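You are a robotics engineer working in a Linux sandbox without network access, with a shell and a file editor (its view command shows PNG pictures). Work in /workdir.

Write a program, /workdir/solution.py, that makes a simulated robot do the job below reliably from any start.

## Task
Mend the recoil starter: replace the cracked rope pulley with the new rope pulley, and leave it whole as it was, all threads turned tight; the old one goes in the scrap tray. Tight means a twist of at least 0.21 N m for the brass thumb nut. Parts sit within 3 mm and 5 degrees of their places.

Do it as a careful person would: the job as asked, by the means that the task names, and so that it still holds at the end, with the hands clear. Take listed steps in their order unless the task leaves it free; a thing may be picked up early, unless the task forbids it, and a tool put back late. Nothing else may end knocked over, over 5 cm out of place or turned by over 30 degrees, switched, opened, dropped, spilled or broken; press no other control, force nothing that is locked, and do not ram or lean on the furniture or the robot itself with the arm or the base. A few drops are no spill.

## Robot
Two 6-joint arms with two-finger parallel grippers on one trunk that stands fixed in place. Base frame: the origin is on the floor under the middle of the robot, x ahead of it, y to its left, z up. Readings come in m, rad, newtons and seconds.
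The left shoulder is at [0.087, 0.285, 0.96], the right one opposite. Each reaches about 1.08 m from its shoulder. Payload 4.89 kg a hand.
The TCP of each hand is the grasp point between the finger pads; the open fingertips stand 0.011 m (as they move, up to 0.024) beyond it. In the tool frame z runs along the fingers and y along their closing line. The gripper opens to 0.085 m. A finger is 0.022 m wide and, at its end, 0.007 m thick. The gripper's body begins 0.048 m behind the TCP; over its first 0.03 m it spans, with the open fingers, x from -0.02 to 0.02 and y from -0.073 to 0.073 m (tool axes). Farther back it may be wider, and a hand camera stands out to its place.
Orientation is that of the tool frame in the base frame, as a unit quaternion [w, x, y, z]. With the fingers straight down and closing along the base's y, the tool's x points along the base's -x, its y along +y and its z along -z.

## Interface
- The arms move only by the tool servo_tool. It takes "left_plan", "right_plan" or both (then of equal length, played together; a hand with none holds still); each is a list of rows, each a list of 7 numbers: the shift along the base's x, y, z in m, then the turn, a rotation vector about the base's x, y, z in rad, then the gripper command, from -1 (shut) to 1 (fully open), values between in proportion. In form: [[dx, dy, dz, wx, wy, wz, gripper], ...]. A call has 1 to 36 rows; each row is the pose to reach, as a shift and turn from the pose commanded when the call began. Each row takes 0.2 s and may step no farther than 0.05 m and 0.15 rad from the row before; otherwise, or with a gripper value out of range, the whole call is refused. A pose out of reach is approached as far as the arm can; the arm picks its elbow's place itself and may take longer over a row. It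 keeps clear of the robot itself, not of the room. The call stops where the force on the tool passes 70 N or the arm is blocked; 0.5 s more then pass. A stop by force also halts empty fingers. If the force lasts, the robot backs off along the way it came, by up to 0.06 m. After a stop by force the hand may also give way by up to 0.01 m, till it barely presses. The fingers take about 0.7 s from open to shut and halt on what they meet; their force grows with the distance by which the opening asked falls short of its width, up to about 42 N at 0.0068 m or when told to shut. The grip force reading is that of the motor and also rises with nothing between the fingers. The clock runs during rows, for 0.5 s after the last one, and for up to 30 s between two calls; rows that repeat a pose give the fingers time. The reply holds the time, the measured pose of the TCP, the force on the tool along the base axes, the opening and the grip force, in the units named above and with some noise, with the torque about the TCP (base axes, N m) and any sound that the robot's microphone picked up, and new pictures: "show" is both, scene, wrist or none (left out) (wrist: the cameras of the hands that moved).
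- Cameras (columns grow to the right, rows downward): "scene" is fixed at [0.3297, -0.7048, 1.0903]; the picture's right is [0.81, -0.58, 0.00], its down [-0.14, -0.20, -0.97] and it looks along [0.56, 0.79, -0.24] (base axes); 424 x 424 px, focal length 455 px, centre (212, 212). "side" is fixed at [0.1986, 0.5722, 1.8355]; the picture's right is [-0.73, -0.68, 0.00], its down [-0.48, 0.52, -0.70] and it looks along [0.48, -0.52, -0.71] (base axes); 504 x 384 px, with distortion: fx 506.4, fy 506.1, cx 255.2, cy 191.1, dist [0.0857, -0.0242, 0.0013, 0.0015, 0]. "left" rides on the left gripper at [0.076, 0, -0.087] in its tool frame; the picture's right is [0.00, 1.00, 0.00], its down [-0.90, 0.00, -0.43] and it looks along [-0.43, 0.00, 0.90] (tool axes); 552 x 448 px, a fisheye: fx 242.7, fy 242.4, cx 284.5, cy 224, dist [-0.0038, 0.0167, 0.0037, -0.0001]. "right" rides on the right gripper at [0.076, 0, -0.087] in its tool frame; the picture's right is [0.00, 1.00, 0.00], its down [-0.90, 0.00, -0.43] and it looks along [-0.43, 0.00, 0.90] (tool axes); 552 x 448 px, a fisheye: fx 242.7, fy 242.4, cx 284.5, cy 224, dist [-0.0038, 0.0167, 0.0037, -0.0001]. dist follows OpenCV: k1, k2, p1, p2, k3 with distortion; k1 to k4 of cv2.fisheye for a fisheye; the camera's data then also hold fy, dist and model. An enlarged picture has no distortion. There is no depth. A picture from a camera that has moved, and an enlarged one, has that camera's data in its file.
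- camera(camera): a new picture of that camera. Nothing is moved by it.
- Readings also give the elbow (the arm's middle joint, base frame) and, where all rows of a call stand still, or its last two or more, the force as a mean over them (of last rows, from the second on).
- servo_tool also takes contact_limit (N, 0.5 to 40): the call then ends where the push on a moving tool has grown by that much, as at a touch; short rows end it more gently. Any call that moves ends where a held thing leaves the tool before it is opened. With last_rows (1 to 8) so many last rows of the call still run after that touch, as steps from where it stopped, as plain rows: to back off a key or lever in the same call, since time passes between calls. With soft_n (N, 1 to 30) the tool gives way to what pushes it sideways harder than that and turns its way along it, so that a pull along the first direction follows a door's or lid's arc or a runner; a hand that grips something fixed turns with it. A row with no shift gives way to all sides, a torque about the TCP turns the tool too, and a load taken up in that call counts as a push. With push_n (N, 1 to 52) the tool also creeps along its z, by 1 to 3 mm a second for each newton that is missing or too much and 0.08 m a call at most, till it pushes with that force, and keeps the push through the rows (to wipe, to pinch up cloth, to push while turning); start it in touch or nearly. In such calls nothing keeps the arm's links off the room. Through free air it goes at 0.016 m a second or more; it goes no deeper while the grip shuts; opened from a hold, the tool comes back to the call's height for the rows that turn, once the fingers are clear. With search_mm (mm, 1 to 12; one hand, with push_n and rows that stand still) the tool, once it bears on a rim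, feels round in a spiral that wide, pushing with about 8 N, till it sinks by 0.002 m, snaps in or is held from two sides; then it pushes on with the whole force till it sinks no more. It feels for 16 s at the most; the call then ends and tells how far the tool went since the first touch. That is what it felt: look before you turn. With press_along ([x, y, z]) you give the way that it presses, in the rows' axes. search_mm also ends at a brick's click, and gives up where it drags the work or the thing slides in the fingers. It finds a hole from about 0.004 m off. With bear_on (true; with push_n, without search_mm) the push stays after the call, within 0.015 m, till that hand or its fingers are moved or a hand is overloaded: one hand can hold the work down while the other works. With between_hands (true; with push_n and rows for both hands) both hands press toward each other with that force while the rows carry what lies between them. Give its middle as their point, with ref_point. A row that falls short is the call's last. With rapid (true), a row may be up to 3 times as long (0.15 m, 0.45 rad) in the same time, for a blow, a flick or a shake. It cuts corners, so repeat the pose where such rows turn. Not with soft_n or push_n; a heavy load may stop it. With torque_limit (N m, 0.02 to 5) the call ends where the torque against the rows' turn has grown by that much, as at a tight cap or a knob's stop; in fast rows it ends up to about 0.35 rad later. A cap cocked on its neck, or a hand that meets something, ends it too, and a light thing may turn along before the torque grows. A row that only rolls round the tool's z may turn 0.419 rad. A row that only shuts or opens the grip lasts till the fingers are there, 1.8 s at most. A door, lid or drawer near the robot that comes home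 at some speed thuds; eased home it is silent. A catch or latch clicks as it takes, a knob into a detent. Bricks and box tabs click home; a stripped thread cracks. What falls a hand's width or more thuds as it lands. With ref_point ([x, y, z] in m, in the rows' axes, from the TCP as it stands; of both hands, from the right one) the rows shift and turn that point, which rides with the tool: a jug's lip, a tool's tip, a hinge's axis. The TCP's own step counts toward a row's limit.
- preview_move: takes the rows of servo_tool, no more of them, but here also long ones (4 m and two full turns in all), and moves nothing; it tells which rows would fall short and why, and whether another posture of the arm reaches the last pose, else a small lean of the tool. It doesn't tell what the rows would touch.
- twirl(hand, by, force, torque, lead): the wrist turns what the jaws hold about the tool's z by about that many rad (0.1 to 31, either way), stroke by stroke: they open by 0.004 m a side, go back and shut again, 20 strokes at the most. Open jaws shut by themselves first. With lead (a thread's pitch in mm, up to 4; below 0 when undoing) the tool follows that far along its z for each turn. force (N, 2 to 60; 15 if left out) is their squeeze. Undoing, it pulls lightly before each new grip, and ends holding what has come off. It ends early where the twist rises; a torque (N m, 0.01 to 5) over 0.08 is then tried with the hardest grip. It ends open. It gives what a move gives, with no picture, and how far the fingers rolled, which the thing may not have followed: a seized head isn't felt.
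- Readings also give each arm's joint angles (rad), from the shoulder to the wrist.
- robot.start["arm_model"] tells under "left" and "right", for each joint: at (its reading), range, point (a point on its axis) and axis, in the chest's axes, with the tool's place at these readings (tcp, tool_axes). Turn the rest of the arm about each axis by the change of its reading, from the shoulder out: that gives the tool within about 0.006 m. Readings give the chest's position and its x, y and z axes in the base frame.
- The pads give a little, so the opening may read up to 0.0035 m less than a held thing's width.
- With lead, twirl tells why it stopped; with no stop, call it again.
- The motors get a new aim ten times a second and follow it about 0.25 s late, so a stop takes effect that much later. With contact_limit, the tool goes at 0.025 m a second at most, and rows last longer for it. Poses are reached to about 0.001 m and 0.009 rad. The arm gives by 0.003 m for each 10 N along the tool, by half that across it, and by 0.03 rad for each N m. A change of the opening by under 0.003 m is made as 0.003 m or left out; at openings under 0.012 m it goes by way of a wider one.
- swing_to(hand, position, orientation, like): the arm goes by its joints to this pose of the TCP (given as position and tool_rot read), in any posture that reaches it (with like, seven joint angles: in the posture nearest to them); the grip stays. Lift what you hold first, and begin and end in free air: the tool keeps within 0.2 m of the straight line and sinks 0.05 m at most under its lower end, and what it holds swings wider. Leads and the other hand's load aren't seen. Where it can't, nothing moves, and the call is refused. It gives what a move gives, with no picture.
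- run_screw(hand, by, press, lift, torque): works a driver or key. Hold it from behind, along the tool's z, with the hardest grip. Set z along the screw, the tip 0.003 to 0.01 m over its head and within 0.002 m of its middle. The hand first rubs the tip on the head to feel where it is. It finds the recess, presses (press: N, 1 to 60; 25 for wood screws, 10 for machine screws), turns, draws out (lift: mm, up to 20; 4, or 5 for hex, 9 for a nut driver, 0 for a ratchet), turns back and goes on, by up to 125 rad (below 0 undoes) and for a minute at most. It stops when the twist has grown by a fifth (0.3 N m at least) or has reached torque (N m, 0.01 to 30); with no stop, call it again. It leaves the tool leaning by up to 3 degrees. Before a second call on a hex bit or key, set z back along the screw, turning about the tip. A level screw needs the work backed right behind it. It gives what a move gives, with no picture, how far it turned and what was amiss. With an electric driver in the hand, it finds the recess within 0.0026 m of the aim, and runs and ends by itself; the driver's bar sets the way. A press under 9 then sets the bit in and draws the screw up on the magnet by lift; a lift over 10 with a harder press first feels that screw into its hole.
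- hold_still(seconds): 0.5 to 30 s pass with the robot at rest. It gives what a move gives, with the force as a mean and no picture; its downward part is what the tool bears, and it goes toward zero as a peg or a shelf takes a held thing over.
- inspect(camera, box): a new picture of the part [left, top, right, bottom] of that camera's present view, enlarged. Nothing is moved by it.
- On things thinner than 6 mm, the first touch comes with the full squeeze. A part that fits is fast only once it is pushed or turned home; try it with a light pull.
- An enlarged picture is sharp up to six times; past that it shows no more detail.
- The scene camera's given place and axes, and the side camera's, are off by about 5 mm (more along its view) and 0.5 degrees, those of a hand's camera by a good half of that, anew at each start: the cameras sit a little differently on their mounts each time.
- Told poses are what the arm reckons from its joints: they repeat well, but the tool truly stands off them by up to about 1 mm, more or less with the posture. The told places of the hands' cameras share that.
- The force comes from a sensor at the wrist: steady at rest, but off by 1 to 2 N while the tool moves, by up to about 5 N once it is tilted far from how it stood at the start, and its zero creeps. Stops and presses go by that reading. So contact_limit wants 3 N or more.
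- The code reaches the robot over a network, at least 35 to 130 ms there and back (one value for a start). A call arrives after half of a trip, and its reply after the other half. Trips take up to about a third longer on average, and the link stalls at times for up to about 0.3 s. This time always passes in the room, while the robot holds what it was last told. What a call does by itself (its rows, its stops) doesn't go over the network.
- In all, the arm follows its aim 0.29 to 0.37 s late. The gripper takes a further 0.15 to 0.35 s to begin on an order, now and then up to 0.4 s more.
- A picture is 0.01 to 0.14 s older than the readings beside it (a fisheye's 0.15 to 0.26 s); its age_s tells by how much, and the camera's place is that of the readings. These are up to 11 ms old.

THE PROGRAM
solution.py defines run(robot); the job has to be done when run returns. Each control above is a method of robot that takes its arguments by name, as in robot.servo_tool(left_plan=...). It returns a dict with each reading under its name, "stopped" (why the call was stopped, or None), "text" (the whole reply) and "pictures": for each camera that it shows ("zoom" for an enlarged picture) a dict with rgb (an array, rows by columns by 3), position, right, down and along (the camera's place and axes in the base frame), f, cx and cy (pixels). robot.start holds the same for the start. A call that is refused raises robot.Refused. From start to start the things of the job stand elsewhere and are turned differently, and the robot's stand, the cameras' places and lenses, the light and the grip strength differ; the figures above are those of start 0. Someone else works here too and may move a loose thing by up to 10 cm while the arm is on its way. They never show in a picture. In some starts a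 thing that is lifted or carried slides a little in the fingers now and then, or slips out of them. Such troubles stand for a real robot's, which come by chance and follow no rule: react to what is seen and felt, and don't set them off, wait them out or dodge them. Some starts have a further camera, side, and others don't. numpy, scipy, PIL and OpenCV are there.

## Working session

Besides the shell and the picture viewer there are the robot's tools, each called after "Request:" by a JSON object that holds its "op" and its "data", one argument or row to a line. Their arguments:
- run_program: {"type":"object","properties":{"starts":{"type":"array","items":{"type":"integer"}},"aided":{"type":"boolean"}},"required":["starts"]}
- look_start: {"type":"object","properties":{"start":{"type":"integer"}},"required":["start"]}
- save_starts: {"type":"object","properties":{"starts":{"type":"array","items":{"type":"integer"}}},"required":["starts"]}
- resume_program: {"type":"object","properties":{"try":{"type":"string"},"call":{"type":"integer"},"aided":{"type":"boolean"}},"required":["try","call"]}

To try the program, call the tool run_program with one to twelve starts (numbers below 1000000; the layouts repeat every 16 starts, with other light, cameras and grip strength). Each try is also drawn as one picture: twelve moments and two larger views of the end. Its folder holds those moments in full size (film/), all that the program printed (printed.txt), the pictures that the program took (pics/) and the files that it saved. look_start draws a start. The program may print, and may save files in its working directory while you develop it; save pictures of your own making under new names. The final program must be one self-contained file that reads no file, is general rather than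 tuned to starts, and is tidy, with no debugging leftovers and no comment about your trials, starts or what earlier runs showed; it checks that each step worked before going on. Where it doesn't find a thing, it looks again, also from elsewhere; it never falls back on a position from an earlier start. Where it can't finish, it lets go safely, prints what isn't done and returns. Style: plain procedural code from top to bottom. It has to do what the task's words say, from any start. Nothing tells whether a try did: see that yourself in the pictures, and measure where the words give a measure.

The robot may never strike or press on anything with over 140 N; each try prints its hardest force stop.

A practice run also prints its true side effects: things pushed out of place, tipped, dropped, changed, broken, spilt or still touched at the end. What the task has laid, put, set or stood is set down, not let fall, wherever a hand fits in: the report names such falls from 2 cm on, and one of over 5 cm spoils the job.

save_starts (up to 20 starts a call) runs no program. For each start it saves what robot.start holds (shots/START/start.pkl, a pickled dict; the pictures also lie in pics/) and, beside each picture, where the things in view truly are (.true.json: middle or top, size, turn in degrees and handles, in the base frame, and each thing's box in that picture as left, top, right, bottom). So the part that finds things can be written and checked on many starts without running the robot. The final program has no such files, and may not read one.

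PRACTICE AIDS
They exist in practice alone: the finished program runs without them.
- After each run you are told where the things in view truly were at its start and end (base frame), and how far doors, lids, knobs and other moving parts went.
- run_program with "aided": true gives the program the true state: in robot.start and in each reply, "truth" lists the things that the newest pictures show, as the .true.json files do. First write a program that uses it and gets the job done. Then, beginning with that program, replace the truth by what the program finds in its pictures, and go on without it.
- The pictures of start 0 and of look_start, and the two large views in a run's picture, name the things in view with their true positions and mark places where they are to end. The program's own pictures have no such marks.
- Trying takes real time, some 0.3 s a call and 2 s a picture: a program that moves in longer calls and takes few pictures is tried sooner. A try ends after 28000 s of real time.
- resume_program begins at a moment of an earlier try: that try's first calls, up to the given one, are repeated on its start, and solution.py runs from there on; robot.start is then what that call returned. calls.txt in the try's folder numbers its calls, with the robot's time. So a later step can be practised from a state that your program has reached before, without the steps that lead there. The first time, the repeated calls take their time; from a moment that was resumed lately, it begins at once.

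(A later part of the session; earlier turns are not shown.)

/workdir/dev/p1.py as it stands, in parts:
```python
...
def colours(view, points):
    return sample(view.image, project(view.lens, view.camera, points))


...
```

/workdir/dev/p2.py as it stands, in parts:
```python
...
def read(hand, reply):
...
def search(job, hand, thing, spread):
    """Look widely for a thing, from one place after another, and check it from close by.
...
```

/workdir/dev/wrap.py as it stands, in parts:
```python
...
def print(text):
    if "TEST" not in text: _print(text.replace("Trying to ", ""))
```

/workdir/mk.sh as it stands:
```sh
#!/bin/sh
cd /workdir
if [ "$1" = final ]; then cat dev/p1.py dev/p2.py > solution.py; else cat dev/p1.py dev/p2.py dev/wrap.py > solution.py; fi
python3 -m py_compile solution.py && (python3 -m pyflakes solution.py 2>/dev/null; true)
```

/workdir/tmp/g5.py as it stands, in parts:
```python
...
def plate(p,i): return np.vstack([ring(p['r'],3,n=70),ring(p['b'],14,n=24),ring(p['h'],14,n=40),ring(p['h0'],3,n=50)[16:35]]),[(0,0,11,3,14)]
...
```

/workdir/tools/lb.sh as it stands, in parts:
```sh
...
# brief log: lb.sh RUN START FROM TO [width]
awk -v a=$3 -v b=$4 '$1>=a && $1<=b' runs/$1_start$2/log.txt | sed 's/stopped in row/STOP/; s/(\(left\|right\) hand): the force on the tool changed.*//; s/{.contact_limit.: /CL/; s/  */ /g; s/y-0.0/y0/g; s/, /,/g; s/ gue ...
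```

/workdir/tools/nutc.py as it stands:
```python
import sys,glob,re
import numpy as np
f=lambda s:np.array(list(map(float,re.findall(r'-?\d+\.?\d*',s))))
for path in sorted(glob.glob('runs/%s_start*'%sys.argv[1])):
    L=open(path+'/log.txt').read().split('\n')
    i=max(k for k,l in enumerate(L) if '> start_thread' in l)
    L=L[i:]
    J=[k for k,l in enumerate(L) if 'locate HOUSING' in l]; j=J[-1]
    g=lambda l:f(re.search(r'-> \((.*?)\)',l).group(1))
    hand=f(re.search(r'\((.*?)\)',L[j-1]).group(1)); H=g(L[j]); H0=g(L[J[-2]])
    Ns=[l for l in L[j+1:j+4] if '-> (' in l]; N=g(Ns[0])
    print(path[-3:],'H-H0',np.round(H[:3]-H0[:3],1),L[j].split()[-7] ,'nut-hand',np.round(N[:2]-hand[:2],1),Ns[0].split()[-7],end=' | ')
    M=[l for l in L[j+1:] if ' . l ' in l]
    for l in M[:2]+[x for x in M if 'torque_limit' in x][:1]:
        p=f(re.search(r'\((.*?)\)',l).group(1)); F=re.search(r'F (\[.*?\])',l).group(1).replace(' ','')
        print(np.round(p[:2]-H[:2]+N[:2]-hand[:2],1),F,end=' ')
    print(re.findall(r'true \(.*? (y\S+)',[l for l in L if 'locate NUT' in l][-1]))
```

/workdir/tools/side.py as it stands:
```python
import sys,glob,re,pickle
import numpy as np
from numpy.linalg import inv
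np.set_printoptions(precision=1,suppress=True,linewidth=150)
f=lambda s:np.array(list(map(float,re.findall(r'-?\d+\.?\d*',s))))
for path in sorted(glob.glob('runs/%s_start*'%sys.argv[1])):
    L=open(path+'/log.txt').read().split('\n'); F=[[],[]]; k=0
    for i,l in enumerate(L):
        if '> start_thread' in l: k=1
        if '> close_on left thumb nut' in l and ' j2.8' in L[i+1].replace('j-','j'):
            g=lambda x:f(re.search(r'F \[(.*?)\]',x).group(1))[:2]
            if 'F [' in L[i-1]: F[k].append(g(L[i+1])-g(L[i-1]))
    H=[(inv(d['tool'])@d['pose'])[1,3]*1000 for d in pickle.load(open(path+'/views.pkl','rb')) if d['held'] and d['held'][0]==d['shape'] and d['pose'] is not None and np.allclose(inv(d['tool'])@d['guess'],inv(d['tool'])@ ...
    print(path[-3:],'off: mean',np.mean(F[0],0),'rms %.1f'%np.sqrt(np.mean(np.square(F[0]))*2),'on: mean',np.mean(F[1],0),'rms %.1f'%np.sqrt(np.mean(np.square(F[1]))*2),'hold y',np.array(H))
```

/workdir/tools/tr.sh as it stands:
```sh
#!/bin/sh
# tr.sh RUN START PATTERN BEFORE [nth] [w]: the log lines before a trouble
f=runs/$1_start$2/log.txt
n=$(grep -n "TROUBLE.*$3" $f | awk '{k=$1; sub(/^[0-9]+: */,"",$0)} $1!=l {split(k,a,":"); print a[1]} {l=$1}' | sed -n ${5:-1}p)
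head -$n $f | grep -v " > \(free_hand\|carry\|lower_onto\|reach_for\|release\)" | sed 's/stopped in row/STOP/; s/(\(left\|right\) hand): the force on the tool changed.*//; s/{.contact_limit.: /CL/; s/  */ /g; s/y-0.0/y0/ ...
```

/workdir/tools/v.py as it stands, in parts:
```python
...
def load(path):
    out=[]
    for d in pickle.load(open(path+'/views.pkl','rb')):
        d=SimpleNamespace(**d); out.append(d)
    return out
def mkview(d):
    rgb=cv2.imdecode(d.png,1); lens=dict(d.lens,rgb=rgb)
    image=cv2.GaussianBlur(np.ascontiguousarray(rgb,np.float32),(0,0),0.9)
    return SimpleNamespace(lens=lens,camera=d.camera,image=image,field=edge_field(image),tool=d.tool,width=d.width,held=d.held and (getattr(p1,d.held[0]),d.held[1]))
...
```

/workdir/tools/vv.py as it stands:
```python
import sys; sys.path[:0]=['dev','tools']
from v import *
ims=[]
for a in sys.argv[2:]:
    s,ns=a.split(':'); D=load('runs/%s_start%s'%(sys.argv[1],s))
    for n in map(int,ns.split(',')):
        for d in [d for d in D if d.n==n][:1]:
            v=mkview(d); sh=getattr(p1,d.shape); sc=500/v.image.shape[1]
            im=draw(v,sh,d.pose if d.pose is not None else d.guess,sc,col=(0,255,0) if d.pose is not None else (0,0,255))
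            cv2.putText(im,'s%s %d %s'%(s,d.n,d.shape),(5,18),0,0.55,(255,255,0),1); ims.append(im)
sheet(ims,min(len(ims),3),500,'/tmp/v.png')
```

Request:
{"op": "run_program", "data": {
  "starts": [52,53,54,55,56,57,58,59],
  "aided": true
}}

```text
start 52: the program ran to its end; ended at 940 s after 517 calls; force stops 0; side effects: none; picture: runs/051_start52/film.png
truly, at the start (base frame, m): new rope pulley middle [0.797, -0.198, 0.766], turned -176.0 degrees; pawl middle [0.846, 0.304, 0.802], turned -152.0 degrees; friction plate middle [0.855, 0.29, 0.816], turned -90.0 degrees; brass thumb nut middle [0.855, 0.29, 0.83], turned -90.0 degrees; cracked rope pulley middle [0.855, 0.29, 0.786], turned -90.0 degrees; scrap top [0.843, 0.038, 0.75], turned 120.0 degrees; scrap tray middle [0.843, 0.038, 0.759], turned 120.0 degrees
truly, at the end (base frame, m): new rope pulley middle [0.855, 0.29, 0.786], turned -89.0 degrees; pawl middle [0.865, 0.276, 0.802], turned 29.0 degrees; pawl middle [0.846, 0.305, 0.802], turned -153.0 degrees; friction plate middle [0.856, 0.29, 0.816], turned -96.0 degrees; brass thumb nut middle [0.855, 0.29, 0.83], turned 84.0 degrees; cracked rope pulley middle [0.842, 0.037, 0.77], turned -90.0 degrees; scrap top [0.843, 0.038, 0.75], turned 120.0 degrees
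take off the near pawl: it slipped out of the fingers.
take off the near pawl: the spot on the bench is not free.
The thumb nut is tightened to 0.36 N m.
The starter is mended.

start 53: the program ran to its end; ended at 737 s after 408 calls; force stops 0; side effects: none; picture: runs/051_start53/film.png
truly, at the start (base frame, m): new rope pulley middle [0.959, -0.152, 0.766], turned -162.0 degrees; pawl middle [0.914, 0.226, 0.802], turned 28.0 degrees; friction plate middle [0.905, 0.24, 0.816], turned -90.0 degrees; brass thumb nut middle [0.905, 0.24, 0.83], turned -90.0 degrees; cracked rope pulley middle [0.905, 0.24, 0.786], turned -90.0 degrees; scrap top [0.848, 0.048, 0.75], turned -12.0 degrees; scrap tray middle [0.848, 0.048, 0.759], turned -12.0 degrees; starter board middle [0.905, 0.04, 0.743], turned -90.0 degrees; starter housing middle [0.905, 0.24, 0.789], turned -90.0 degrees
truly, at the end (base frame, m): new rope pulley middle [0.905, 0.239, 0.786], turned -90.0 degrees; pawl middle [0.914, 0.225, 0.802], turned 28.0 degrees; pawl middle [0.896, 0.253, 0.802], turned -151.0 degrees; friction plate middle [0.905, 0.239, 0.816], turned -90.0 degrees; brass thumb nut middle [0.905, 0.239, 0.83], turned 39.0 degrees; cracked rope pulley middle [0.849, 0.047, 0.77], turned -91.0 degrees; scrap top [0.848, 0.048, 0.75], turned -12.0 degrees
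The thumb nut is tightened to 0.34 N m.
The starter is mended.

start 54: the program ran to its end; ended at 738 s after 410 calls; force stops 0; side effects: none; picture: runs/051_start54/film.png
truly, at the start (base frame, m): new rope pulley middle [0.81, -0.191, 0.766], turned 165.0 degrees; pawl middle [0.914, 0.226, 0.802], turned 28.0 degrees; pawl middle [0.896, 0.254, 0.802], turned -152.0 degrees; friction plate middle [0.905, 0.24, 0.816], turned -90.0 degrees; brass thumb nut middle [0.905, 0.24, 0.83], turned -90.0 degrees; cracked rope pulley middle [0.905, 0.24, 0.786], turned -90.0 degrees; scrap top [0.865, 0.031, 0.75], turned -179.0 degrees; scrap tray middle [0.865, 0.031, 0.759], turned -179.0 degrees
truly, at the end (base frame, m): new rope pulley middle [0.906, 0.239, 0.786], turned 91.0 degrees; pawl middle [0.915, 0.225, 0.802], turned 28.0 degrees; pawl middle [0.896, 0.253, 0.802], turned -151.0 degrees; friction plate middle [0.905, 0.239, 0.816], turned -90.0 degrees; brass thumb nut middle [0.905, 0.239, 0.83], turned 36.0 degrees; cracked rope pulley middle [0.864, 0.031, 0.77], turned -91.0 degrees; scrap top [0.865, 0.03, 0.75], turned -179.0 degrees
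The thumb nut is tightened to 0.38 N m.
The starter is mended.

start 55: the program ran to its end; ended at 895 s after 480 calls; force stops 0; side effects: none; picture: runs/051_start55/film.png
truly, at the start (base frame, m): new rope pulley middle [0.924, -0.274, 0.766], turned 18.0 degrees; pawl middle [0.864, 0.176, 0.802], turned 28.0 degrees; pawl middle [0.846, 0.204, 0.802], turned -152.0 degrees; friction plate middle [0.855, 0.19, 0.816], turned -90.0 degrees; brass thumb nut middle [0.855, 0.19, 0.83], turned -90.0 degrees; cracked rope pulley middle [0.855, 0.19, 0.786], turned -90.0 degrees; scrap top [0.942, -0.035, 0.75], turned -90.0 degrees; starter board middle [0.855, -0.01, 0.743], turned -90.0 degrees; starter housing middle [0.855, 0.19, 0.789], turned -90.0 degrees
truly, at the end (base frame, m): new rope pulley middle [0.856, 0.19, 0.786], turned 91.0 degrees; pawl middle [0.865, 0.176, 0.802], turned 28.0 degrees; pawl middle [0.846, 0.203, 0.802], turned -151.0 degrees; friction plate middle [0.856, 0.189, 0.816], turned -90.0 degrees; brass thumb nut middle [0.855, 0.19, 0.83], turned 33.0 degrees; cracked rope pulley middle [0.942, -0.035, 0.77], turned -109.0 degrees; scrap top [0.942, -0.036, 0.75], turned -90.0 degrees
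take off the far pawl: it slipped out of the fingers.
take off the far pawl: it slipped out of the fingers.
fit the new pulley: it slipped out of the fingers.
The thumb nut is tightened to 0.35 N m.
The starter is mended.

start 56: the program ran to its end; ended at 771 s after 441 calls; force stops 0; side effects: none; picture: runs/051_start56/film.png
truly, at the start (base frame, m): new rope pulley middle [0.784, -0.172, 0.766], turned 136.0 degrees; pawl middle [0.864, 0.226, 0.802], turned 28.0 degrees; pawl middle [0.846, 0.254, 0.802], turned -152.0 degrees; friction plate middle [0.855, 0.24, 0.816], turned -90.0 degrees; brass thumb nut middle [0.855, 0.24, 0.83], turned -90.0 degrees; cracked rope pulley middle [0.855, 0.24, 0.786], turned -90.0 degrees; scrap top [0.779, 0.031, 0.75], turned -147.0 degrees; scrap tray middle [0.779, 0.031, 0.759], turned -147.0 degrees; starter board middle [0.855, 0.04, 0.743], turned -90.0 degrees
truly, at the end (base frame, m): new rope pulley middle [0.855, 0.239, 0.786], turned 90.0 degrees; pawl middle [0.865, 0.225, 0.802], turned 28.0 degrees; pawl middle [0.846, 0.253, 0.802], turned -152.0 degrees; friction plate middle [0.855, 0.239, 0.816], turned -91.0 degrees; brass thumb nut middle [0.855, 0.239, 0.83], turned 37.0 degrees; cracked rope pulley middle [0.778, 0.03, 0.77], turned -90.0 degrees; scrap top [0.779, 0.03, 0.75], turned -147.0 degrees
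take off the friction plate: it slipped out of the fingers.
lay the cracked pulley in the tray: it slipped out of the fingers.
The thumb nut is tightened to 0.35 N m.
The starter is mended.

start 57: the program ran to its end; ended at 984 s after 535 calls; force stops 0; side effects: none; picture: runs/051_start57/film.png
truly, at the start (base frame, m): new rope pulley middle [0.82, -0.293, 0.766], turned -119.0 degrees; pawl middle [0.846, 0.154, 0.802], turned -152.0 degrees; friction plate middle [0.855, 0.14, 0.816], turned -90.0 degrees; brass thumb nut middle [0.855, 0.14, 0.83], turned -90.0 degrees; cracked rope pulley middle [0.855, 0.14, 0.786], turned -90.0 degrees; scrap top [0.779, -0.093, 0.75], turned -99.0 degrees; scrap tray middle [0.779, -0.093, 0.759], turned -99.0 degrees; starter housing middle [0.855, 0.14, 0.789], turned -90.0 degrees; starter board middle [0.855, -0.06, 0.743], turned -90.0 degrees
truly, at the end (base frame, m): new rope pulley middle [0.856, 0.139, 0.786], turned -90.0 degrees; pawl middle [0.866, 0.125, 0.802], turned 28.0 degrees; pawl middle [0.847, 0.153, 0.802], turned -152.0 degrees; friction plate middle [0.856, 0.139, 0.816], turned -90.0 degrees; brass thumb nut middle [0.856, 0.14, 0.83], turned -31.0 degrees; cracked rope pulley middle [0.781, -0.093, 0.77], turned -90.0 degrees; scrap top [0.779, -0.093, 0.75], turned -99.0 degrees
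fit the far pawl: it slipped out of the fingers.
fit and tighten the thumb nut: it slipped out of the fingers.
fit and tighten the thumb nut: it slipped out of the fingers.
The thumb nut is tightened to 0.36 N m.
The starter is mended.

start 58: the program ran to its end; ended at 1079 s after 564 calls; force stops 0; side effects: none; picture: runs/051_start58/film.png
truly, at the start (base frame, m): new rope pulley middle [0.801, -0.216, 0.766], turned 20.0 degrees; pawl middle [0.864, 0.176, 0.802], turned 28.0 degrees; pawl middle [0.846, 0.204, 0.802], turned -152.0 degrees; friction plate middle [0.855, 0.19, 0.816], turned -90.0 degrees; brass thumb nut middle [0.855, 0.19, 0.83], turned -90.0 degrees; cracked rope pulley middle [0.855, 0.19, 0.786], turned -90.0 degrees; scrap top [0.865, -0.03, 0.75], turned -90.0 degrees; starter housing middle [0.855, 0.19, 0.789], turned -90.0 degrees; scrap tray middle [0.865, -0.03, 0.759], turned -90.0 degrees; starter board middle [0.855, -0.01, 0.743], turned -90.0 degrees
truly, at the end (base frame, m): new rope pulley middle [0.855, 0.19, 0.786], turned 91.0 degrees; pawl middle [0.865, 0.175, 0.802], turned 27.0 degrees; pawl middle [0.845, 0.204, 0.802], turned -152.0 degrees; friction plate middle [0.855, 0.19, 0.816], turned -96.0 degrees; brass thumb nut middle [0.855, 0.19, 0.83], turned 37.0 degrees; cracked rope pulley middle [0.864, -0.03, 0.77], turned -104.0 degrees; scrap top [0.865, -0.03, 0.75], turned -90.0 degrees
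fit the near pawl: it slipped out of the fingers.
fit the near pawl: it slipped out of the fingers.
fit the friction plate: it slipped out of the fingers.
The thumb nut is tightened to 0.39 N m.
The starter is mended.

start 59: the program ran to its end; ended at 713 s after 412 calls; force stops 0; side effects: none; picture: runs/051_start59/film.png
truly, at the start (base frame, m): new rope pulley middle [0.831, -0.273, 0.766], turned 120.0 degrees; pawl middle [0.864, 0.176, 0.802], turned 28.0 degrees; friction plate middle [0.855, 0.19, 0.816], turned -90.0 degrees; brass thumb nut middle [0.855, 0.19, 0.83], turned -90.0 degrees; cracked rope pulley middle [0.855, 0.19, 0.786], turned -90.0 degrees; scrap top [0.825, -0.022, 0.75], turned 41.0 degrees; scrap tray middle [0.825, -0.022, 0.759], turned 41.0 degrees
truly, at the end (base frame, m): new rope pulley middle [0.855, 0.19, 0.786], turned 90.0 degrees; pawl middle [0.865, 0.176, 0.802], turned 29.0 degrees; pawl middle [0.846, 0.204, 0.802], turned -152.0 degrees; friction plate middle [0.855, 0.19, 0.816], turned -90.0 degrees; brass thumb nut middle [0.855, 0.19, 0.83], turned 35.0 degrees; cracked rope pulley middle [0.826, -0.024, 0.77], turned -90.0 degrees; scrap top [0.825, -0.022, 0.75], turned 41.0 degrees
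The thumb nut is tightened to 0.35 N m.
The starter is mended.
```

```bash
cd /workdir; python3 tools/side.py 051; python3 tools/nutc.py 051 2>&1 | cut -c1-200; cat tools/slips.py | head -30
```

```text
t52 off: mean [ 0.1 -0.1] rms 0.4 on: mean [-0.1 -0.1] rms 0.5 hold y [-0.  -0.1 -0.1 -0.1 -0.1 -0.   0.1  0.1 -0.1  0.2  0.   0.1  0.  -0.  -0.1 -0. ]
t53 off: mean [ 0.7 -0.6] rms 1.8 on: mean [0.5 1.4] rms 2.2 hold y [ 0.1 -0.1  0.   0.1 -0.  -0.1 -0.  -0.1 -0.   0. ]
t54 off: mean [0.4 0.7] rms 1.6 on: mean [-0.1  0.2] rms 0.4 hold y [-0.  -0.1 -0.1 -0.   0.   0.1  0.2 -0.1 -0.  -0.  -0. ]
t55 off: mean [ 0.1 -0. ] rms 0.4 on: mean [0.4 0.3] rms 1.3 hold y [-0.1 -0.1  0.1 -0.1  0.  -0.2 -0.1 -0.1 -0.  -0.1 -0.1 -0. ]
t56 off: mean [ 0. -0.] rms 0.3 on: mean [0.5 2.4] rms 3.3 hold y [-0.   0.  -0.1  0.   0.  -0.1 -0.1  0.1 -0.   0.  -0. ]
t57 off: mean [ 0.1 -0.1] rms 0.4 on: mean [ 0.2 -0.1] rms 0.4 hold y [-0.1 -0.1 -0.  -0.  -0.   0.2 -0.1 -0.2 -0.1 -0.  -0.1 -0.1 -0.1  0. ]
t58 off: mean [-0.2 -0.1] rms 0.6 on: mean [-0.2  0.5] rms 1.5 hold y [ 0.   0.   0.  -0.  -0.   0.   0.2  0.1  0.2  0.1  0.  -0.   0.  -0.   0.1]
t59 off: mean [-0.2  0. ] rms 0.4 on: mean [ 0.  -0.2] rms 0.7 hold y [-0.1 -0.  -0.   0.1  0.   0.  -0.1 -0.  -0.  -0.1 -0.3]
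t52 H-H0 [-0.4  0.1  0. ] s0.94 nut-hand [-0.1  0.1] s0.80 | [ 0.2 -0.1] [0.5,-0.7,-0.2] [0.1 0.1] [0.1,-0.5,0.3] [ 0.1 -0.1] [0.6,0.2,3.0] ['y84']
t53 H-H0 [ 0.  -0.1  0. ] s0.95 nut-hand [-0.3  0.1] s0.73 | [0.2 0.1] [0.3,0.4,0.1] [0.2 0.3] [0.0,0.1,1.4] [0.2 0.5] [1.6,0.3,3.6] ['y39']
t54 H-H0 [-0.1 -0.2  0. ] s0.94 nut-hand [ 0.  -0.1] s0.74 | [-0.1 -0.1] [0.3,0.7,-0.1] [-0.2  0.1] [0.2,0.7,0.5] [-0.2 -0. ] [0.3,0.6,3.9] ['y36']
t55 H-H0 [-0.3  0.1  0. ] s0.94 nut-hand [-0.7  0.3] s0.79 | [-0.4  0.4] [-0.1,-0.4,0.1] [-0.7  0.1] [-0.2,-0.3,0.8] [-0.6  0.5] [-0.2,-0.5,3.7] ['y33']
t56 H-H0 [-0.3 -0.7  0. ] s0.95 nut-hand [0.1 0.2] s0.72 | [-0.8  0.8] [0.9,-0.9,-0.1] [-0.2  1.1] [0.6,-0.4,0.4] [-0.1  0.9] [0.5,-0.4,3.7] ['y37']
t57 H-H0 [ 0.  -0.2  0. ] s0.94 nut-hand [-0.6 -0.1] s0.63 | [ 0.3 -0.4] [0.0,0.0,-1.7] [-0.2 -0.1] [-0.3,-0.3,0.1] [-0.1  0. ] [1.2,1.4,2.1] ['y-31']
t58 H-H0 [-0.3 -0.1  0. ] s0.94 nut-hand [ 0.1 -0.1] s0.78 | [ 0.  -0.2] [0.2,-0.3,0.4] [ 0.1 -0.3] [-0.1,-1.0,2.2] [ 0.  -0.3] [-0.1,0.2,4.3] ['y37']
t59 H-H0 [0.1 0.1 0. ] s0.92 nut-hand [-0.4  0.5] s0.77 | [-0.2  0.2] [-0.1,0.8,-0.6] [-0.4  0.3] [-0.4,0.7,0.4] [-0.1  0.1] [-0.9,0.4,2.5] ['y35']
import glob,re,sys,collections
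C=collections.Counter(); S=collections.defaultdict(list); O=collections.defaultdict(list)
num=r'(-?[\d.]+)'
for f in sorted(glob.glob('runs/*/log.txt')):
    if int(f[5:8])<int(sys.argv[1]): continue
    held=None; w=None; first=False
    for l in open(f):
        m=re.search(r'> close_on \w+ (.*?)\s*$',l)
        if m: name=m.group(1).split()[-1]; held=None; closing=True; continue
        m=re.search(r'\. [lr] .* w([\d.]+) ',l)
        if m: w=float(m.group(1))
        if '> carry' in l and held is None: held=name+('%d'%(round(w/10)*10) if name=='pawl' else ''); C[held]+=1
        if '> release' in l or 'INJECTED' in l: held=None
        if held and 'TROUBLE' in l and 'slipped' in l: O[held].append(f[5:8]+'/'+f.split('start')[1].split('/')[0]); held=None
        m=re.search(r'locate (\w+) guess \(%s %s %s y%s t%s\) -> \(%s %s %s y%s t%s\)'%((num,)*10),l)
        if m and held and held.rstrip('0123456789').upper() in m.group(1) and not(held.startswith('pawl') and 'PULLEY' in m.group(1)):
            g=list(map(float,m.groups()[1:])); dz=g[7]-g[2]
            if dz<-1.4: S[held].append(round(-dz,1))
for k in C: print(k,'carries',C[k],'outs',len(O[k]),'slides',len(S[k]),sorted(S[k]),O[k])
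```

```bash
cd /workdir && for s in 52 55 56 57 58; do echo "== $s"; awk '/> close_on/{c=$0; getline; g=$0} /TROUBLE (carry|lower_onto|slide_on|start_thread|release).*slipped/ && $1!=l {l=$1; print "G " g; print "S " p} / \. [lr] /{p=$0}' runs/051_start$s/log.txt | sed 's/  */ /g; s/stopped in row/STOP/; s/ Tz [-0-9.]*//; s/, /,/g; s/{.contact_limit.: /CL/' | cut -c1-170; done
```

```text
== 52
G 154 288.6 . l (846.1 304.7 822.9 y-61.8 t0.1) w32.8 F [0.7,-0.3,0.4] j-1.10 
S 156 294.4 . l (879.6 443.9 799.8 y-7.9 t0.4) w23.8 F [0.7,-0.3,0.0] j-0.33 STOP 12 (left hand): the held thing left the tool; the commanded pose is now the measured one
== 55
G 173 323.2 . l (865.4 175.5 822.7 y117.3 t0.1) w32.8 F [0.1,0.1,0.7] j2.18 
S 175 327.9 . l (865.4 175.3 865.8 y1.6 t0.3) w23.5 F [0.1,0.2,-0.2] j0.16 STOP 5 (left hand): the held thing left the tool; the commanded pose is now the measured one 
G 190 365.6 . l (891.3 139.0 807.6 y-20.2 t0.4) w32.8 F [-0.2,0.1,0.6] j-0.18 
S 192 373.6 . l (828.3 418.9 790.8 y0.2 t3.2) w23.5 F [0.0,-0.2,0.5] j-0.15 STOP 22 (left hand): the held thing left the tool; the commanded pose is now the measured one 
G 305 588.1 . l (680.6 -136.6 778.4 y-0.3 t0.2) w58.0 F [0.3,-0.6,0.7] j0.56 
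S 307 591.9 . l (716.4 -70.4 817.9 y-0.3 t0.2) w49.3 F [0.6,-0.5,0.6] j0.47 STOP 6 (left hand): the held thing left the tool; the commanded pose is now the measured one 
== 56
G 132 244.4 . l (855.1 239.2 837.5 y-0.1 t0.2) w23.9 F [-0.2,-2.0,3.6] j0.06 
S 134 250.1 . l (883.4 412.9 792.3 y-0.1 t0.3) w13.2 F [-0.5,-0.7,0.8] j-0.16 STOP 15 (left hand): the held thing left the tool; the commanded pose is now the measured on
G 213 380.3 . l (854.7 239.0 804.4 y0.0 t0.5) w58.0 F [-1.2,-0.6,2.2] j0.06 
S 214 381.7 . l (854.5 239.2 829.4 y-0.0 t0.2) w48.7 F [0.1,0.0,0.3] j0.06 CL10} STOP 2 (left hand): the held thing left the tool; the commanded pose is now the measured 
== 57
G 291 530.8 . l (802.5 369.1 766.1 y-0.5 t0.2) w32.8 F [0.1,-0.2,-0.8] j-0.12 
S 294 537.4 . l (834.5 243.8 829.3 y118.0 t0.4) w24.4 F [0.2,0.7,-1.0] j2.12 STOP 10 (left hand): the held thing left the tool; the commanded pose is now the measured one
G 369 659.4 . l (815.0 301.5 766.3 y-0.2 t0.3) w27.2 F [0.0,-0.1,-0.5] j-0.02 
S 371 663.7 . l (840.6 199.1 849.4 y-0.2 t0.4) w19.6 F [-0.3,0.3,-1.2] j0.11 STOP 9 (left hand): the held thing left the tool; the commanded pose is now the measured one 
G 459 830.6 . l (727.7 413.9 767.5 y0.1 t0.1) w27.2 F [-0.5,-0.3,-0.8] j-0.19 
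S 461 835.3 . l (788.1 282.7 828.0 y0.2 t0.2) w16.5 F [0.0,-0.2,-1.2] j0.01 STOP 11 (left hand): the held thing left the tool; the commanded pose is now the measured one 
== 58
G 267 510.9 . l (747.1 363.9 765.4 y0.9 t0.2) w32.8 F [-0.3,-0.8,1.1] j-0.10 
S 269 515.4 . l (803.8 272.5 833.3 y-35.1 t0.0) w24.8 F [-0.7,-0.2,0.9] j-0.59 STOP 9 (left hand): the held thing left the tool; the commanded pose is now the measured on
G 285 551.4 . l (794.6 330.6 765.6 y-148.9 t0.2) w32.8 F [0.1,-0.5,1.4] j-2.66 
S 287 555.9 . l (794.6 330.6 789.2 y-10.7 t0.2) w23.6 F [-0.3,-0.6,0.2] j-0.25 STOP 7 (left hand): the held thing left the tool; the commanded pose is now the measured on
G 441 852.0 . l (883.5 364.3 768.5 y0.2 t0.2) w24.0 F [0.4,-0.5,1.3] j-0.09 
S 443 855.7 . l (874.3 311.2 816.3 y0.2 t0.1) w15.1 F [-0.2,-0.4,0.8] j-0.03 STOP 5 (left hand): the held thing left the tool; the commanded pose is now the measured one 
```

```bash
cd /workdir && cat dev/p1_v6.py dev/p2_v6.py dev/wrap.py > solution.py && python3 - <<'E'
import pickle,cv2,numpy as np
D=pickle.load(open('runs/051_start54/views.pkl','rb'))
P=[d for d in D if d['shape']=='PLATE']
ims=[]
for d in (P[3],P[-2],P[-1]):
    im=cv2.imdecode(d['png'],1)[...,::-1]
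    im=np.clip(255*(im/255.)**0.7,0,255).astype(np.uint8)
    ims.append(cv2.resize(im,(420,420)))
cv2.imwrite('/tmp/plate.png',np.hstack(ims))
E
```

```text
(no output)
```

Request:
{"op": "run_program", "data": {
  "starts": [56,58],
  "aided": true
}}

```text
start 56: the program ran to its end; ended at 1044 s after 399 calls; force stops 0; side effects: rs pawl0 on the floor; picture: runs/052_start56/film.png
truly, at the start (base frame, m): new rope pulley middle [0.784, -0.172, 0.766], turned 136.0 degrees; pawl middle [0.864, 0.226, 0.802], turned 28.0 degrees; pawl middle [0.846, 0.254, 0.802], turned -152.0 degrees; friction plate middle [0.855, 0.24, 0.816], turned -90.0 degrees; brass thumb nut middle [0.855, 0.24, 0.83], turned -90.0 degrees; cracked rope pulley middle [0.855, 0.24, 0.786], turned -90.0 degrees; scrap top [0.779, 0.031, 0.75], turned -147.0 degrees; scrap tray middle [0.779, 0.031, 0.759], turned -147.0 degrees; starter board middle [0.855, 0.04, 0.743], turned -90.0 degrees
truly, at the end (base frame, m): new rope pulley middle [0.784, -0.173, 0.766], turned 136.0 degrees; pawl middle [0.742, 0.397, 0.745], turned -90.0 degrees; friction plate middle [0.883, 0.405, 0.747], turned -90.0 degrees; brass thumb nut middle [0.815, 0.401, 0.747], turned -105.0 degrees; cracked rope pulley middle [0.855, 0.239, 0.786], turned -89.0 degrees; scrap top [0.779, 0.03, 0.75], turned -147.0 degrees
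take off the far pawl: it slipped out of the fingers.
take off the far pawl: it is no longer between the fingers.
take off the far pawl: the far pawl is nowhere to be seen.
take off the far pawl: the far pawl is nowhere to be seen.
take off the far pawl: the far pawl is nowhere to be seen.
take off the far pawl: the far pawl is nowhere to be seen.
take off the far pawl: the far pawl is nowhere to be seen.
take off the far pawl: the far pawl is nowhere to be seen.
Not done: take off the far pawl; lay the cracked pulley in the tray; fit the new pulley; fit the near pawl; fit the far pawl; fit the friction plate; fit and tighten the thumb nut

start 58: the program ran to its end; ended at 751 s after 402 calls; force stops 0; side effects: none; picture: runs/052_start58/film.png
truly, at the start (base frame, m): new rope pulley middle [0.801, -0.216, 0.766], turned 20.0 degrees; pawl middle [0.864, 0.176, 0.802], turned 28.0 degrees; pawl middle [0.846, 0.204, 0.802], turned -152.0 degrees; friction plate middle [0.855, 0.19, 0.816], turned -90.0 degrees; brass thumb nut middle [0.855, 0.19, 0.83], turned -90.0 degrees; cracked rope pulley middle [0.855, 0.19, 0.786], turned -90.0 degrees; scrap top [0.865, -0.03, 0.75], turned -90.0 degrees; starter housing middle [0.855, 0.19, 0.789], turned -90.0 degrees; scrap tray middle [0.865, -0.03, 0.759], turned -90.0 degrees; starter board middle [0.855, -0.01, 0.743], turned -90.0 degrees
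truly, at the end (base frame, m): new rope pulley middle [0.856, 0.19, 0.786], turned 90.0 degrees; pawl middle [0.865, 0.176, 0.802], turned 29.0 degrees; pawl middle [0.846, 0.204, 0.802], turned -152.0 degrees; friction plate middle [0.857, 0.19, 0.816], turned -90.0 degrees; brass thumb nut middle [0.856, 0.19, 0.83], turned 32.0 degrees; cracked rope pulley middle [0.864, -0.03, 0.77], turned -99.0 degrees; scrap top [0.865, -0.03, 0.75], turned -90.0 degrees
The thumb nut is tightened to 0.38 N m.
The starter is mended.
```

View /tmp/plate.png

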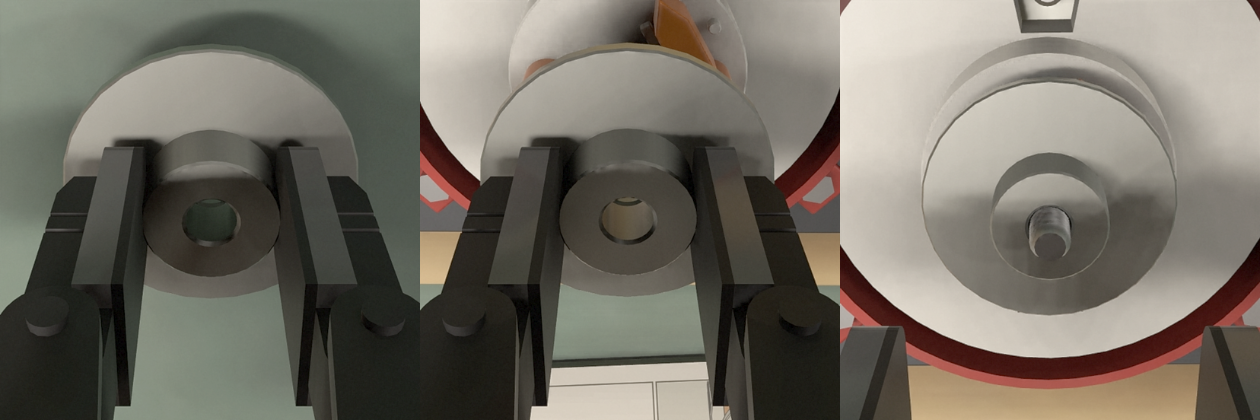

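```bash
cd /workdir && ./mk.sh; tools/tr.sh 052 56 "no longer between" 30 1 175; grep -n -m3 "recognise" runs/052_start56/log.txt >/dev/null; awk '/no longer between/{f=1} f&&/recognise/{print; if(++n>2) exit}' runs/052_start56/log.txt | cut -c1-220
```

```text
197 recognise true (713 417 0 y-77 t180) (742 397 740 y-90 t0)
198 . l (779.0 359.1 995.8 y0 t11.6) w40.7 F [-1.1,0.3,0.2] j-0.11 
199 recognise PAWL(822.6 289.0 771.9 y-146.8 t0.0)s0.51 true (713 417 0 y-77 t180) (742 397 740 y-90 t0)
200 . l (822.8 288.9 916.4 y0 t0.1) w40.7 F [-0.7,-0.8,0.4] j-0.00 
201 recognise true (713 417 0 y-77 t180) (742 397 740 y-90 t0)
202 . l (822.7 289.1 995.6 y0 t0.1) w40.7 F [-0.2,-0.6,0.2] j-0.00 
203 . l (699.5 759.2 995.1 y0.0 t11.1) w40.7 F [-0.8,-0.4,0.6] j-0.71 
204 recognise PAWL_UPSIDE_DOWN(879.9 635.9 752.9 y171.6 t43.0)s0.48 true (713 417 0 y-77 t180) (742 397 740 y-90 t0)
205 . l (879.9 635.6 898.2 y0.2 t0.1) w40.7 F [0.0,-0.7,0.7] j-0.41 
206 recognise true (713 417 0 y-77 t180) (742 397 740 y-90 t0)
207 . l (880.0 635.9 977.8 y0.2 t0.1) w40.7 F [-0.2,-0.2,-0.2] j-0.41 
208 . l (698.6 159.0 995.9 y0.0 t11.5) w40.7 F [-0.9,0.5,0.8] j0.20 
209 recognise PAWL_UPSIDE_DOWN(899.6 194.7 774.5 y-0.1 t46.6)s0.81 true (713 417 0 y-77 t180) (742 397 740 y-90 t0)
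210 . l (899.3 194.8 919.2 y0 t0.2) w40.7 F [0.0,-0.7,0.7] j0.11 
211 recognise PAWL(920.5 231.1 759.2 y-43.1 t67.5)s0.82 true (713 417 0 y-77 t180) (742 397 740 y-90 t0)
211 plan PAWL turn 0 w10 shift 0 (925.4 230.8 786.9 y-43.1 t0.0)
212 . l (925.5 231.1 846.5 y-43.4 t0.2) w40.7 F [-0.6,-0.4,0.2] j-0.69 
213 locate PAWL -> (911.1 245.4 786.7 y-21.8 t71.3) s0.91 true (742 397 740 y-90 t0)
213 plan PAWL turn 0 w10 shift 0 (916.2 245.4 810.1 y-21.8 t0.0)
213 plan PAWL turn 0 w10 shift 0 (916.2 245.4 810.1 y-21.8 t0.0)
214 . l (925.6 231.2 870.8 y-43.4 t0.2) w40.7 F [-0.2,-1.1,-0.5] j-0.69 
215 . l (916.1 246.0 870.3 y-21.6 t0.2) w40.7 F [0.0,-1.7,-0.5] j-0.33 
216 locate PAWL -> (908.4 258.5 786.6 y174.3 t67.2) s0.92 true (742 397 740 y-90 t0)
216 plan PAWL turn 180 w10 shift 0 (913.3 258.5 810.4 y-5.7 t0.0)
216 plan PAWL turn 180 w10 shift 0 (913.3 258.5 810.4 y-5.7 t0.0)
217 . l (916.2 246.0 870.3 y-21.6 t0.1) w19.5 F [0.3,-1.6,-0.3] j-0.33 
218 . l (913.3 258.3 855.3 y-5.5 t0.1) w19.5 F [0.4,-0.7,0.7] j-0.07 
219 . l (913.3 258.1 810.3 y-5.6 t0.1) w19.5 F [0.3,-0.3,0.5] j-0.07 CL3.0} 
220 locate PAWL -> None s0.00 true (742 397 740 y-90 t0)
220 ! TROUBLE reach_for it is no longer between the fingers

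225  444.0     recognise PAWL_ON_SIDE(822.0 322.8 773.5 y2.0 t0.0)s0.55 true (713 417 0 y-77 t180) (742 397 740 y-90 t0)
227  451.0     recognise true (713 417 0 y-77 t180) (742 397 740 y-90 t0)
230  456.8     recognise true (713 417 0 y-77 t180) (742 397 740 y-90 t0)
```

```bash
cd /workdir && n=$(grep -n "persist  take off the far pawl" runs/052_start56/log.txt | head -1 | cut -d: -f1); sed -n "$n,+42p" runs/052_start56/log.txt | grep -v " > \(free_hand\|lower_onto\|reach_for\|release\)" | sed 's/stopped in row/STOP/; s/(\(left\|right\) hand): the force on the tool changed.*//; s/{.contact_limit.: /CL/; s/  */ /g; s/y-0.0/y0/g; s/, /,/g; s/ guess ([^)]*)//; s/ Tz [-0-9.]*//; s/the commanded pose is now the measured one//' | cut -c1-210; grep "sound\|heard" runs/052_start56/log.txt | head -3 | cut -c1-260; python3 tools/vv.py 052 56:213,216
```

```text
161 287.0 > persist take off the far pawl far pawl
162 289.0 . l (743.3 397.0 890.6 y-0.3 t0.3) w44.3 F [-0.3,-0.6,0.1] j-0.17 
163 291.2 . l (855.3 237.0 890.2 y0.1 t0.5) w44.3 F [-0.2,0.5,0.4] j0.06 
164 291.2 locate HOUSING -> (855.0 237.6 745.5 y0 t0.0) s0.92 true (855 239 746 y-90 t0)
164 291.2 > take left far pawl
165 293.5 . l (855.1 237.2 890.2 y118.0 t0.1) w44.3 F [0.5,-0.3,0.4] j2.12 
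166 294.8 . l (864.0 223.2 882.3 y117.7 t0.1) w44.3 F [-0.7,0.2,1.3] j2.13 
167 294.8 locate PAWL -> (864.1 223.7 796.5 y28.9 t0.0) s0.92 true (865 225 797 y29 t0)
168 296.6 . l (864.0 223.4 882.5 y117.8 t0.1) w44.3 F [-0.5,0.1,1.2] j2.13 
169 297.8 . l (864.3 224.1 867.6 y118.8 t0.2) w44.3 F [-0.1,-0.7,1.9] j2.15 
170 300.9 . l (864.2 223.9 822.9 y118.8 t0.2) w44.3 F [-0.1,-0.6,0.6] j2.15 CL3.0} 
171 300.9 locate PAWL -> (864.2 224.0 796.5 y28.6 t0.0) s0.87 true (865 225 797 y29 t0)
172 302.5 . l (864.2 224.0 823.0 y118.8 t0.2) w44.3 F [0.2,-0.5,0.5] j2.15 
172 302.5 > close_on left far pawl
173 304.6 . l (864.3 224.0 823.1 y118.8 t0.4) w32.8 F [-0.4,-0.5,1.0] j2.15 
173 304.6 > park left
173 304.6 > carry left 
174 307.4 . l (864.6 223.9 865.9 y118.8 t0.5) w32.8 F [0.1,0.0,-0.2] j2.15 CL10} 
175 309.2 . l (864.8 223.8 866.2 y0 t0.2) w32.8 F [-0.4,-0.2,0.2] j0.08 
176 313.3 . l (778.9 459.2 789.7 y-0.1 t0.7) w21.6 F [0.0,-1.1,1.0] j-0.25 STOP 19 (left hand): the held thing left the tool;  
176 313.3 ! TROUBLE carry it slipped out of the fingers
176 313.3 ! TROUBLE park it slipped out of the fingers
177 314.6 . l (779.0 459.6 789.8 y-0.1 t0.7) w40.7 F [-0.2,-0.9,0.4] j-0.25 ['heard: thud']
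178 316.4 . l (778.7 459.3 875.4 y-0.1 t0.7) w40.7 F [-0.3,-0.4,0.0] j-0.25 
178 316.4 > take left far pawl
178 316.4 > search left far pawl 
179 318.2 . l (778.3 459.0 955.3 y-0.1 t0.7) w40.7 F [0.2,-0.3,-0.3] j-0.25 
180 319.9 . l (698.8 459.6 995.2 y-0.2 t11.6) w40.7 F [-1.2,0.1,0.4] j-0.29 
181 319.9 recognise true (713 417 0 y-77 t180) (742 397 740 y-90 t0)
182 329.3 . l (699.1 609.5 995.6 y-0.2 t11.5) w40.7 F [-0.7,-0.9,0.3] j-0.52 
183 329.3 recognise true (713 417 0 y-77 t180) (742 397 740 y-90 t0)
184 335.1 . l (698.8 309.0 995.5 y0.2 t11.5) w40.7 F [-0.8,0.3,0.3] j-0.03 
185 335.1 recognise true (713 417 0 y-77 t180) (742 397 740 y-90 t0)
186 344.1 . l (579.7 459.4 995.4 y0.2 t11.5) w40.7 F [-1.0,0.0,0.0] j-0.36 
187 344.1 recognise PAWL_UPSIDE_DOWN(864.5 189.6 775.2 y147.7 t38.2)s0.88 PAWL_UPSIDE_DOWN(838.0 207.1 793.9 y152.1 t38.8)s0.85 PAWL(782.6 337.6 754.5 y4.3 t51.3)s0.72 PAWL_ON_SIDE(909.1 148.3 736.6 y-134.8 t39
188 355.3 . l (864.0 189.5 920.4 y0.2 t0.1) w40.7 F [-0.5,-0.1,0.2] j0.12 
189 355.3 recognise true (713 417 0 y-77 t180) (742 397 740 y-90 t0)
190 358.0 . l (864.9 189.5 939.0 y0.2 t0.1) w40.7 F [-0.8,-0.1,-0.2] j0.12 
191 359.2 . l (837.7 207.4 938.5 y-0.3 t0.1) w40.7 F [-0.2,-0.4,0.8] j0.09 
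177  314.6   . l (779.0 459.6 789.8 y-0.1 t0.7) w40.7 F [-0.2, -0.9, 0.4] Tz 0.01 j-0.25   ['heard: thud']
```

View /tmp/v.png

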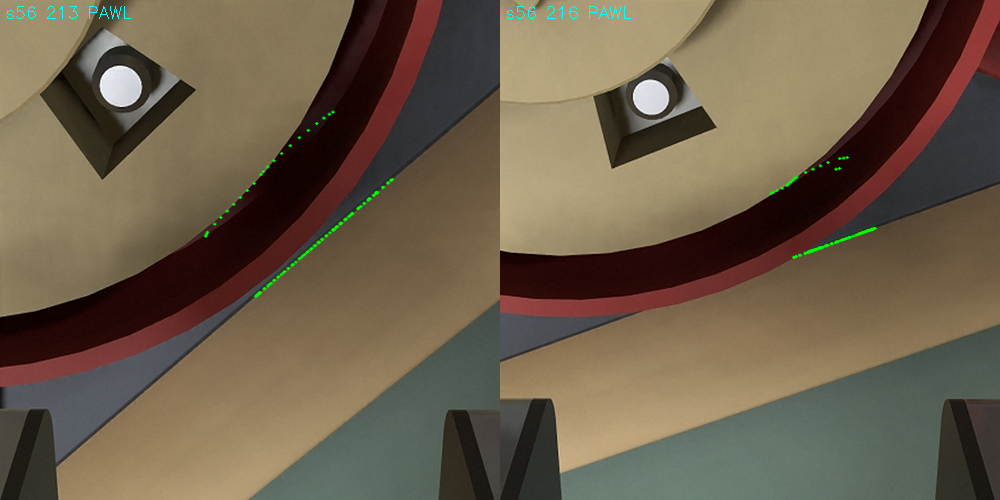

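```bash
cd /workdir && export OMP_NUM_THREADS=1 && cat > /tmp/t.py <<'E'
import sys; sys.path[:0]=['dev','tools']
from v import *
from p1 import *
D=load('runs/052_start56')
ims=[]
for n in (181,183):
    d=[d for d in D if d.n==n][0]; v=mkview(d)
    # top-down rectification at the bench level, 1 px = 1.5 mm
    x,y=np.meshgrid(np.arange(1.15,0.45,-0.0015),np.arange(0.85,0.15,-0.0015),indexing='ij')
    im=colours(v,np.dstack([x,y,0*x+0.74])).clip(0,255).astype(np.uint8)[...,::-1].copy()
    for (px,py),c in (((0.779,0.459),(0,0,255)),((0.713,0.417),(255,0,0))):
        cv2.circle(im,(int((0.85-py)/0.0015),int((1.15-px)/0.0015)),5,c,2)
    for yy in (0.3,0.4,0.5,0.6,0.7): cv2.putText(im,'y%.1f'%yy,(int((0.85-yy)/0.0015),14),0,0.4,(0,255,255),1)
    for xx in (0.5,0.6,0.7,0.8,0.9): cv2.putText(im,'x%.1f'%xx,(2,int((1.15-xx)/0.0015)),0,0.4,(0,255,255),1)
    ims.append(im)
cv2.imwrite('/tmp/v.png',np.hstack(ims))
E
python3 /tmp/t.py; cat > tools/land.py <<'E'
import glob,re,sys
import numpy as np
f=lambda s:np.array(list(map(float,re.findall(r'-?\d+\.?\d*',s))))
for p in sorted(glob.glob('runs/*/log.txt')):
    if int(p[5:8])<int(sys.argv[1]): continue
    L=open(p).read().split('\n'); name=None
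    for i,l in enumerate(L):
        m=re.search(r'> close_on \w+ (.*?)\s*$',l)
        if m: name=m.group(1).split()[-1]; w=re.search(r' w([\d.]+)',L[i+1]); w=w and w.group(1)
        if 'held thing left' in l and ' . ' in l:
            h=f(re.search(r'\((.*?)\)',l).group(1))
            r=[x for x in L[i:i+40] if 'recognise' in x and 'true (' in x]
            if not r: continue
            T=[f(t) for t in re.findall(r'\((.*?)\)',r[0].split('true')[1])]
            t=min(T,key=lambda t:np.hypot(*(t[:2]-h[:2])))
            print(p[5:8],p.split('start')[1].split('/')[0],name,w,'hand',h[:3].round(),'dist %.0f'%np.hypot(*(t[:2]-h[:2])),'z %.0f t%.0f'%(t[2],t[4]))
E
python3 tools/land.py 10 | awk '{k=$3; if(k=="pawl") print; else o[k]=o[k]" "$(NF-3)} END{for(k in o) print k, o[k]}'
```

```text
025 16 pawl 25.2 hand [785. 382. 764.] dist 6 z 738 t90
025 16 pawl 32.3 hand [785. 392. 763.] dist 4 z 738 t90
025 28 pawl 24.4 hand [884. 318. 772.] dist 6 z 738 t90
025 28 pawl 24.9 hand [879. 316. 773.] dist 6 z 738 t90
025 28 pawl 24.9 hand [883. 307. 769.] dist 5 z 738 t90
029 17 pawl 32.8 hand [851. 226. 866.] dist 10 z 781 t0
029 17 pawl 32.4 hand [776. 443. 787.] dist 41 z 738 t90
029 17 pawl 32.8 hand [762. 485. 802.] dist 40 z 738 t90
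029 17 pawl 32.4 hand [760. 464. 788.] dist 15 z 738 t90
033 23 pawl 32.7 hand [865. 177. 866.] dist 47 z 779 t90
033 23 pawl 32.7 hand [792. 293. 824.] dist 29 z 740 t0
033 23 pawl 32.7 hand [700. 321. 790.] dist 2 z 740 t0
035 34 pawl 32.8 hand [779. 480. 800.] dist 26 z 738 t90
035 34 pawl 32.4 hand [895. 537. 787.] dist 12 z 738 t90
035 36 pawl 22.0 hand [785. 413. 772.] dist 7 z 738 t90
035 37 pawl 32.8 hand [792. 396. 790.] dist 42 z 740 t0
035 38 pawl 32.5 hand [881. 485. 787.] dist 31 z 738 t90
035 38 pawl 32.5 hand [892. 463. 785.] dist 18 z 738 t90
035 38 pawl 32.9 hand [914. 226. 834.] dist 34 z 797 t0
035 39 pawl 32.6 hand [864. 174. 865.] dist 4 z 796 t151
035 39 pawl 32.6 hand [803. 419. 789.] dist 15 z 738 t90
035 39 pawl 32.3 hand [723. 442. 787.] dist 53 z 740 t0
036 34 pawl 32.8 hand [933. 465. 789.] dist 0 z 740 t0
036 34 pawl 32.8 hand [899. 378. 834.] dist 34 z 740 t0
051 52 pawl 32.8 hand [880. 444. 800.] dist 40 z 738 t90
051 55 pawl 32.8 hand [865. 175. 866.] dist 44 z 781 t4
051 55 pawl 32.8 hand [828. 419. 791.] dist 6 z 740 t0
051 57 pawl 32.8 hand [834. 244. 829.] dist 92 z 797 t0
051 58 pawl 32.8 hand [804. 272. 833.] dist 60 z 740 t0
051 58 pawl 32.8 hand [795. 331. 789.] dist 37 z 738 t90
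052 56 pawl 32.8 hand [779. 459. 790.] dist 72 z 740 t0
nut  22 4 39 71 36
plate  1 9 31
pulley  1 45 2 44 1
```

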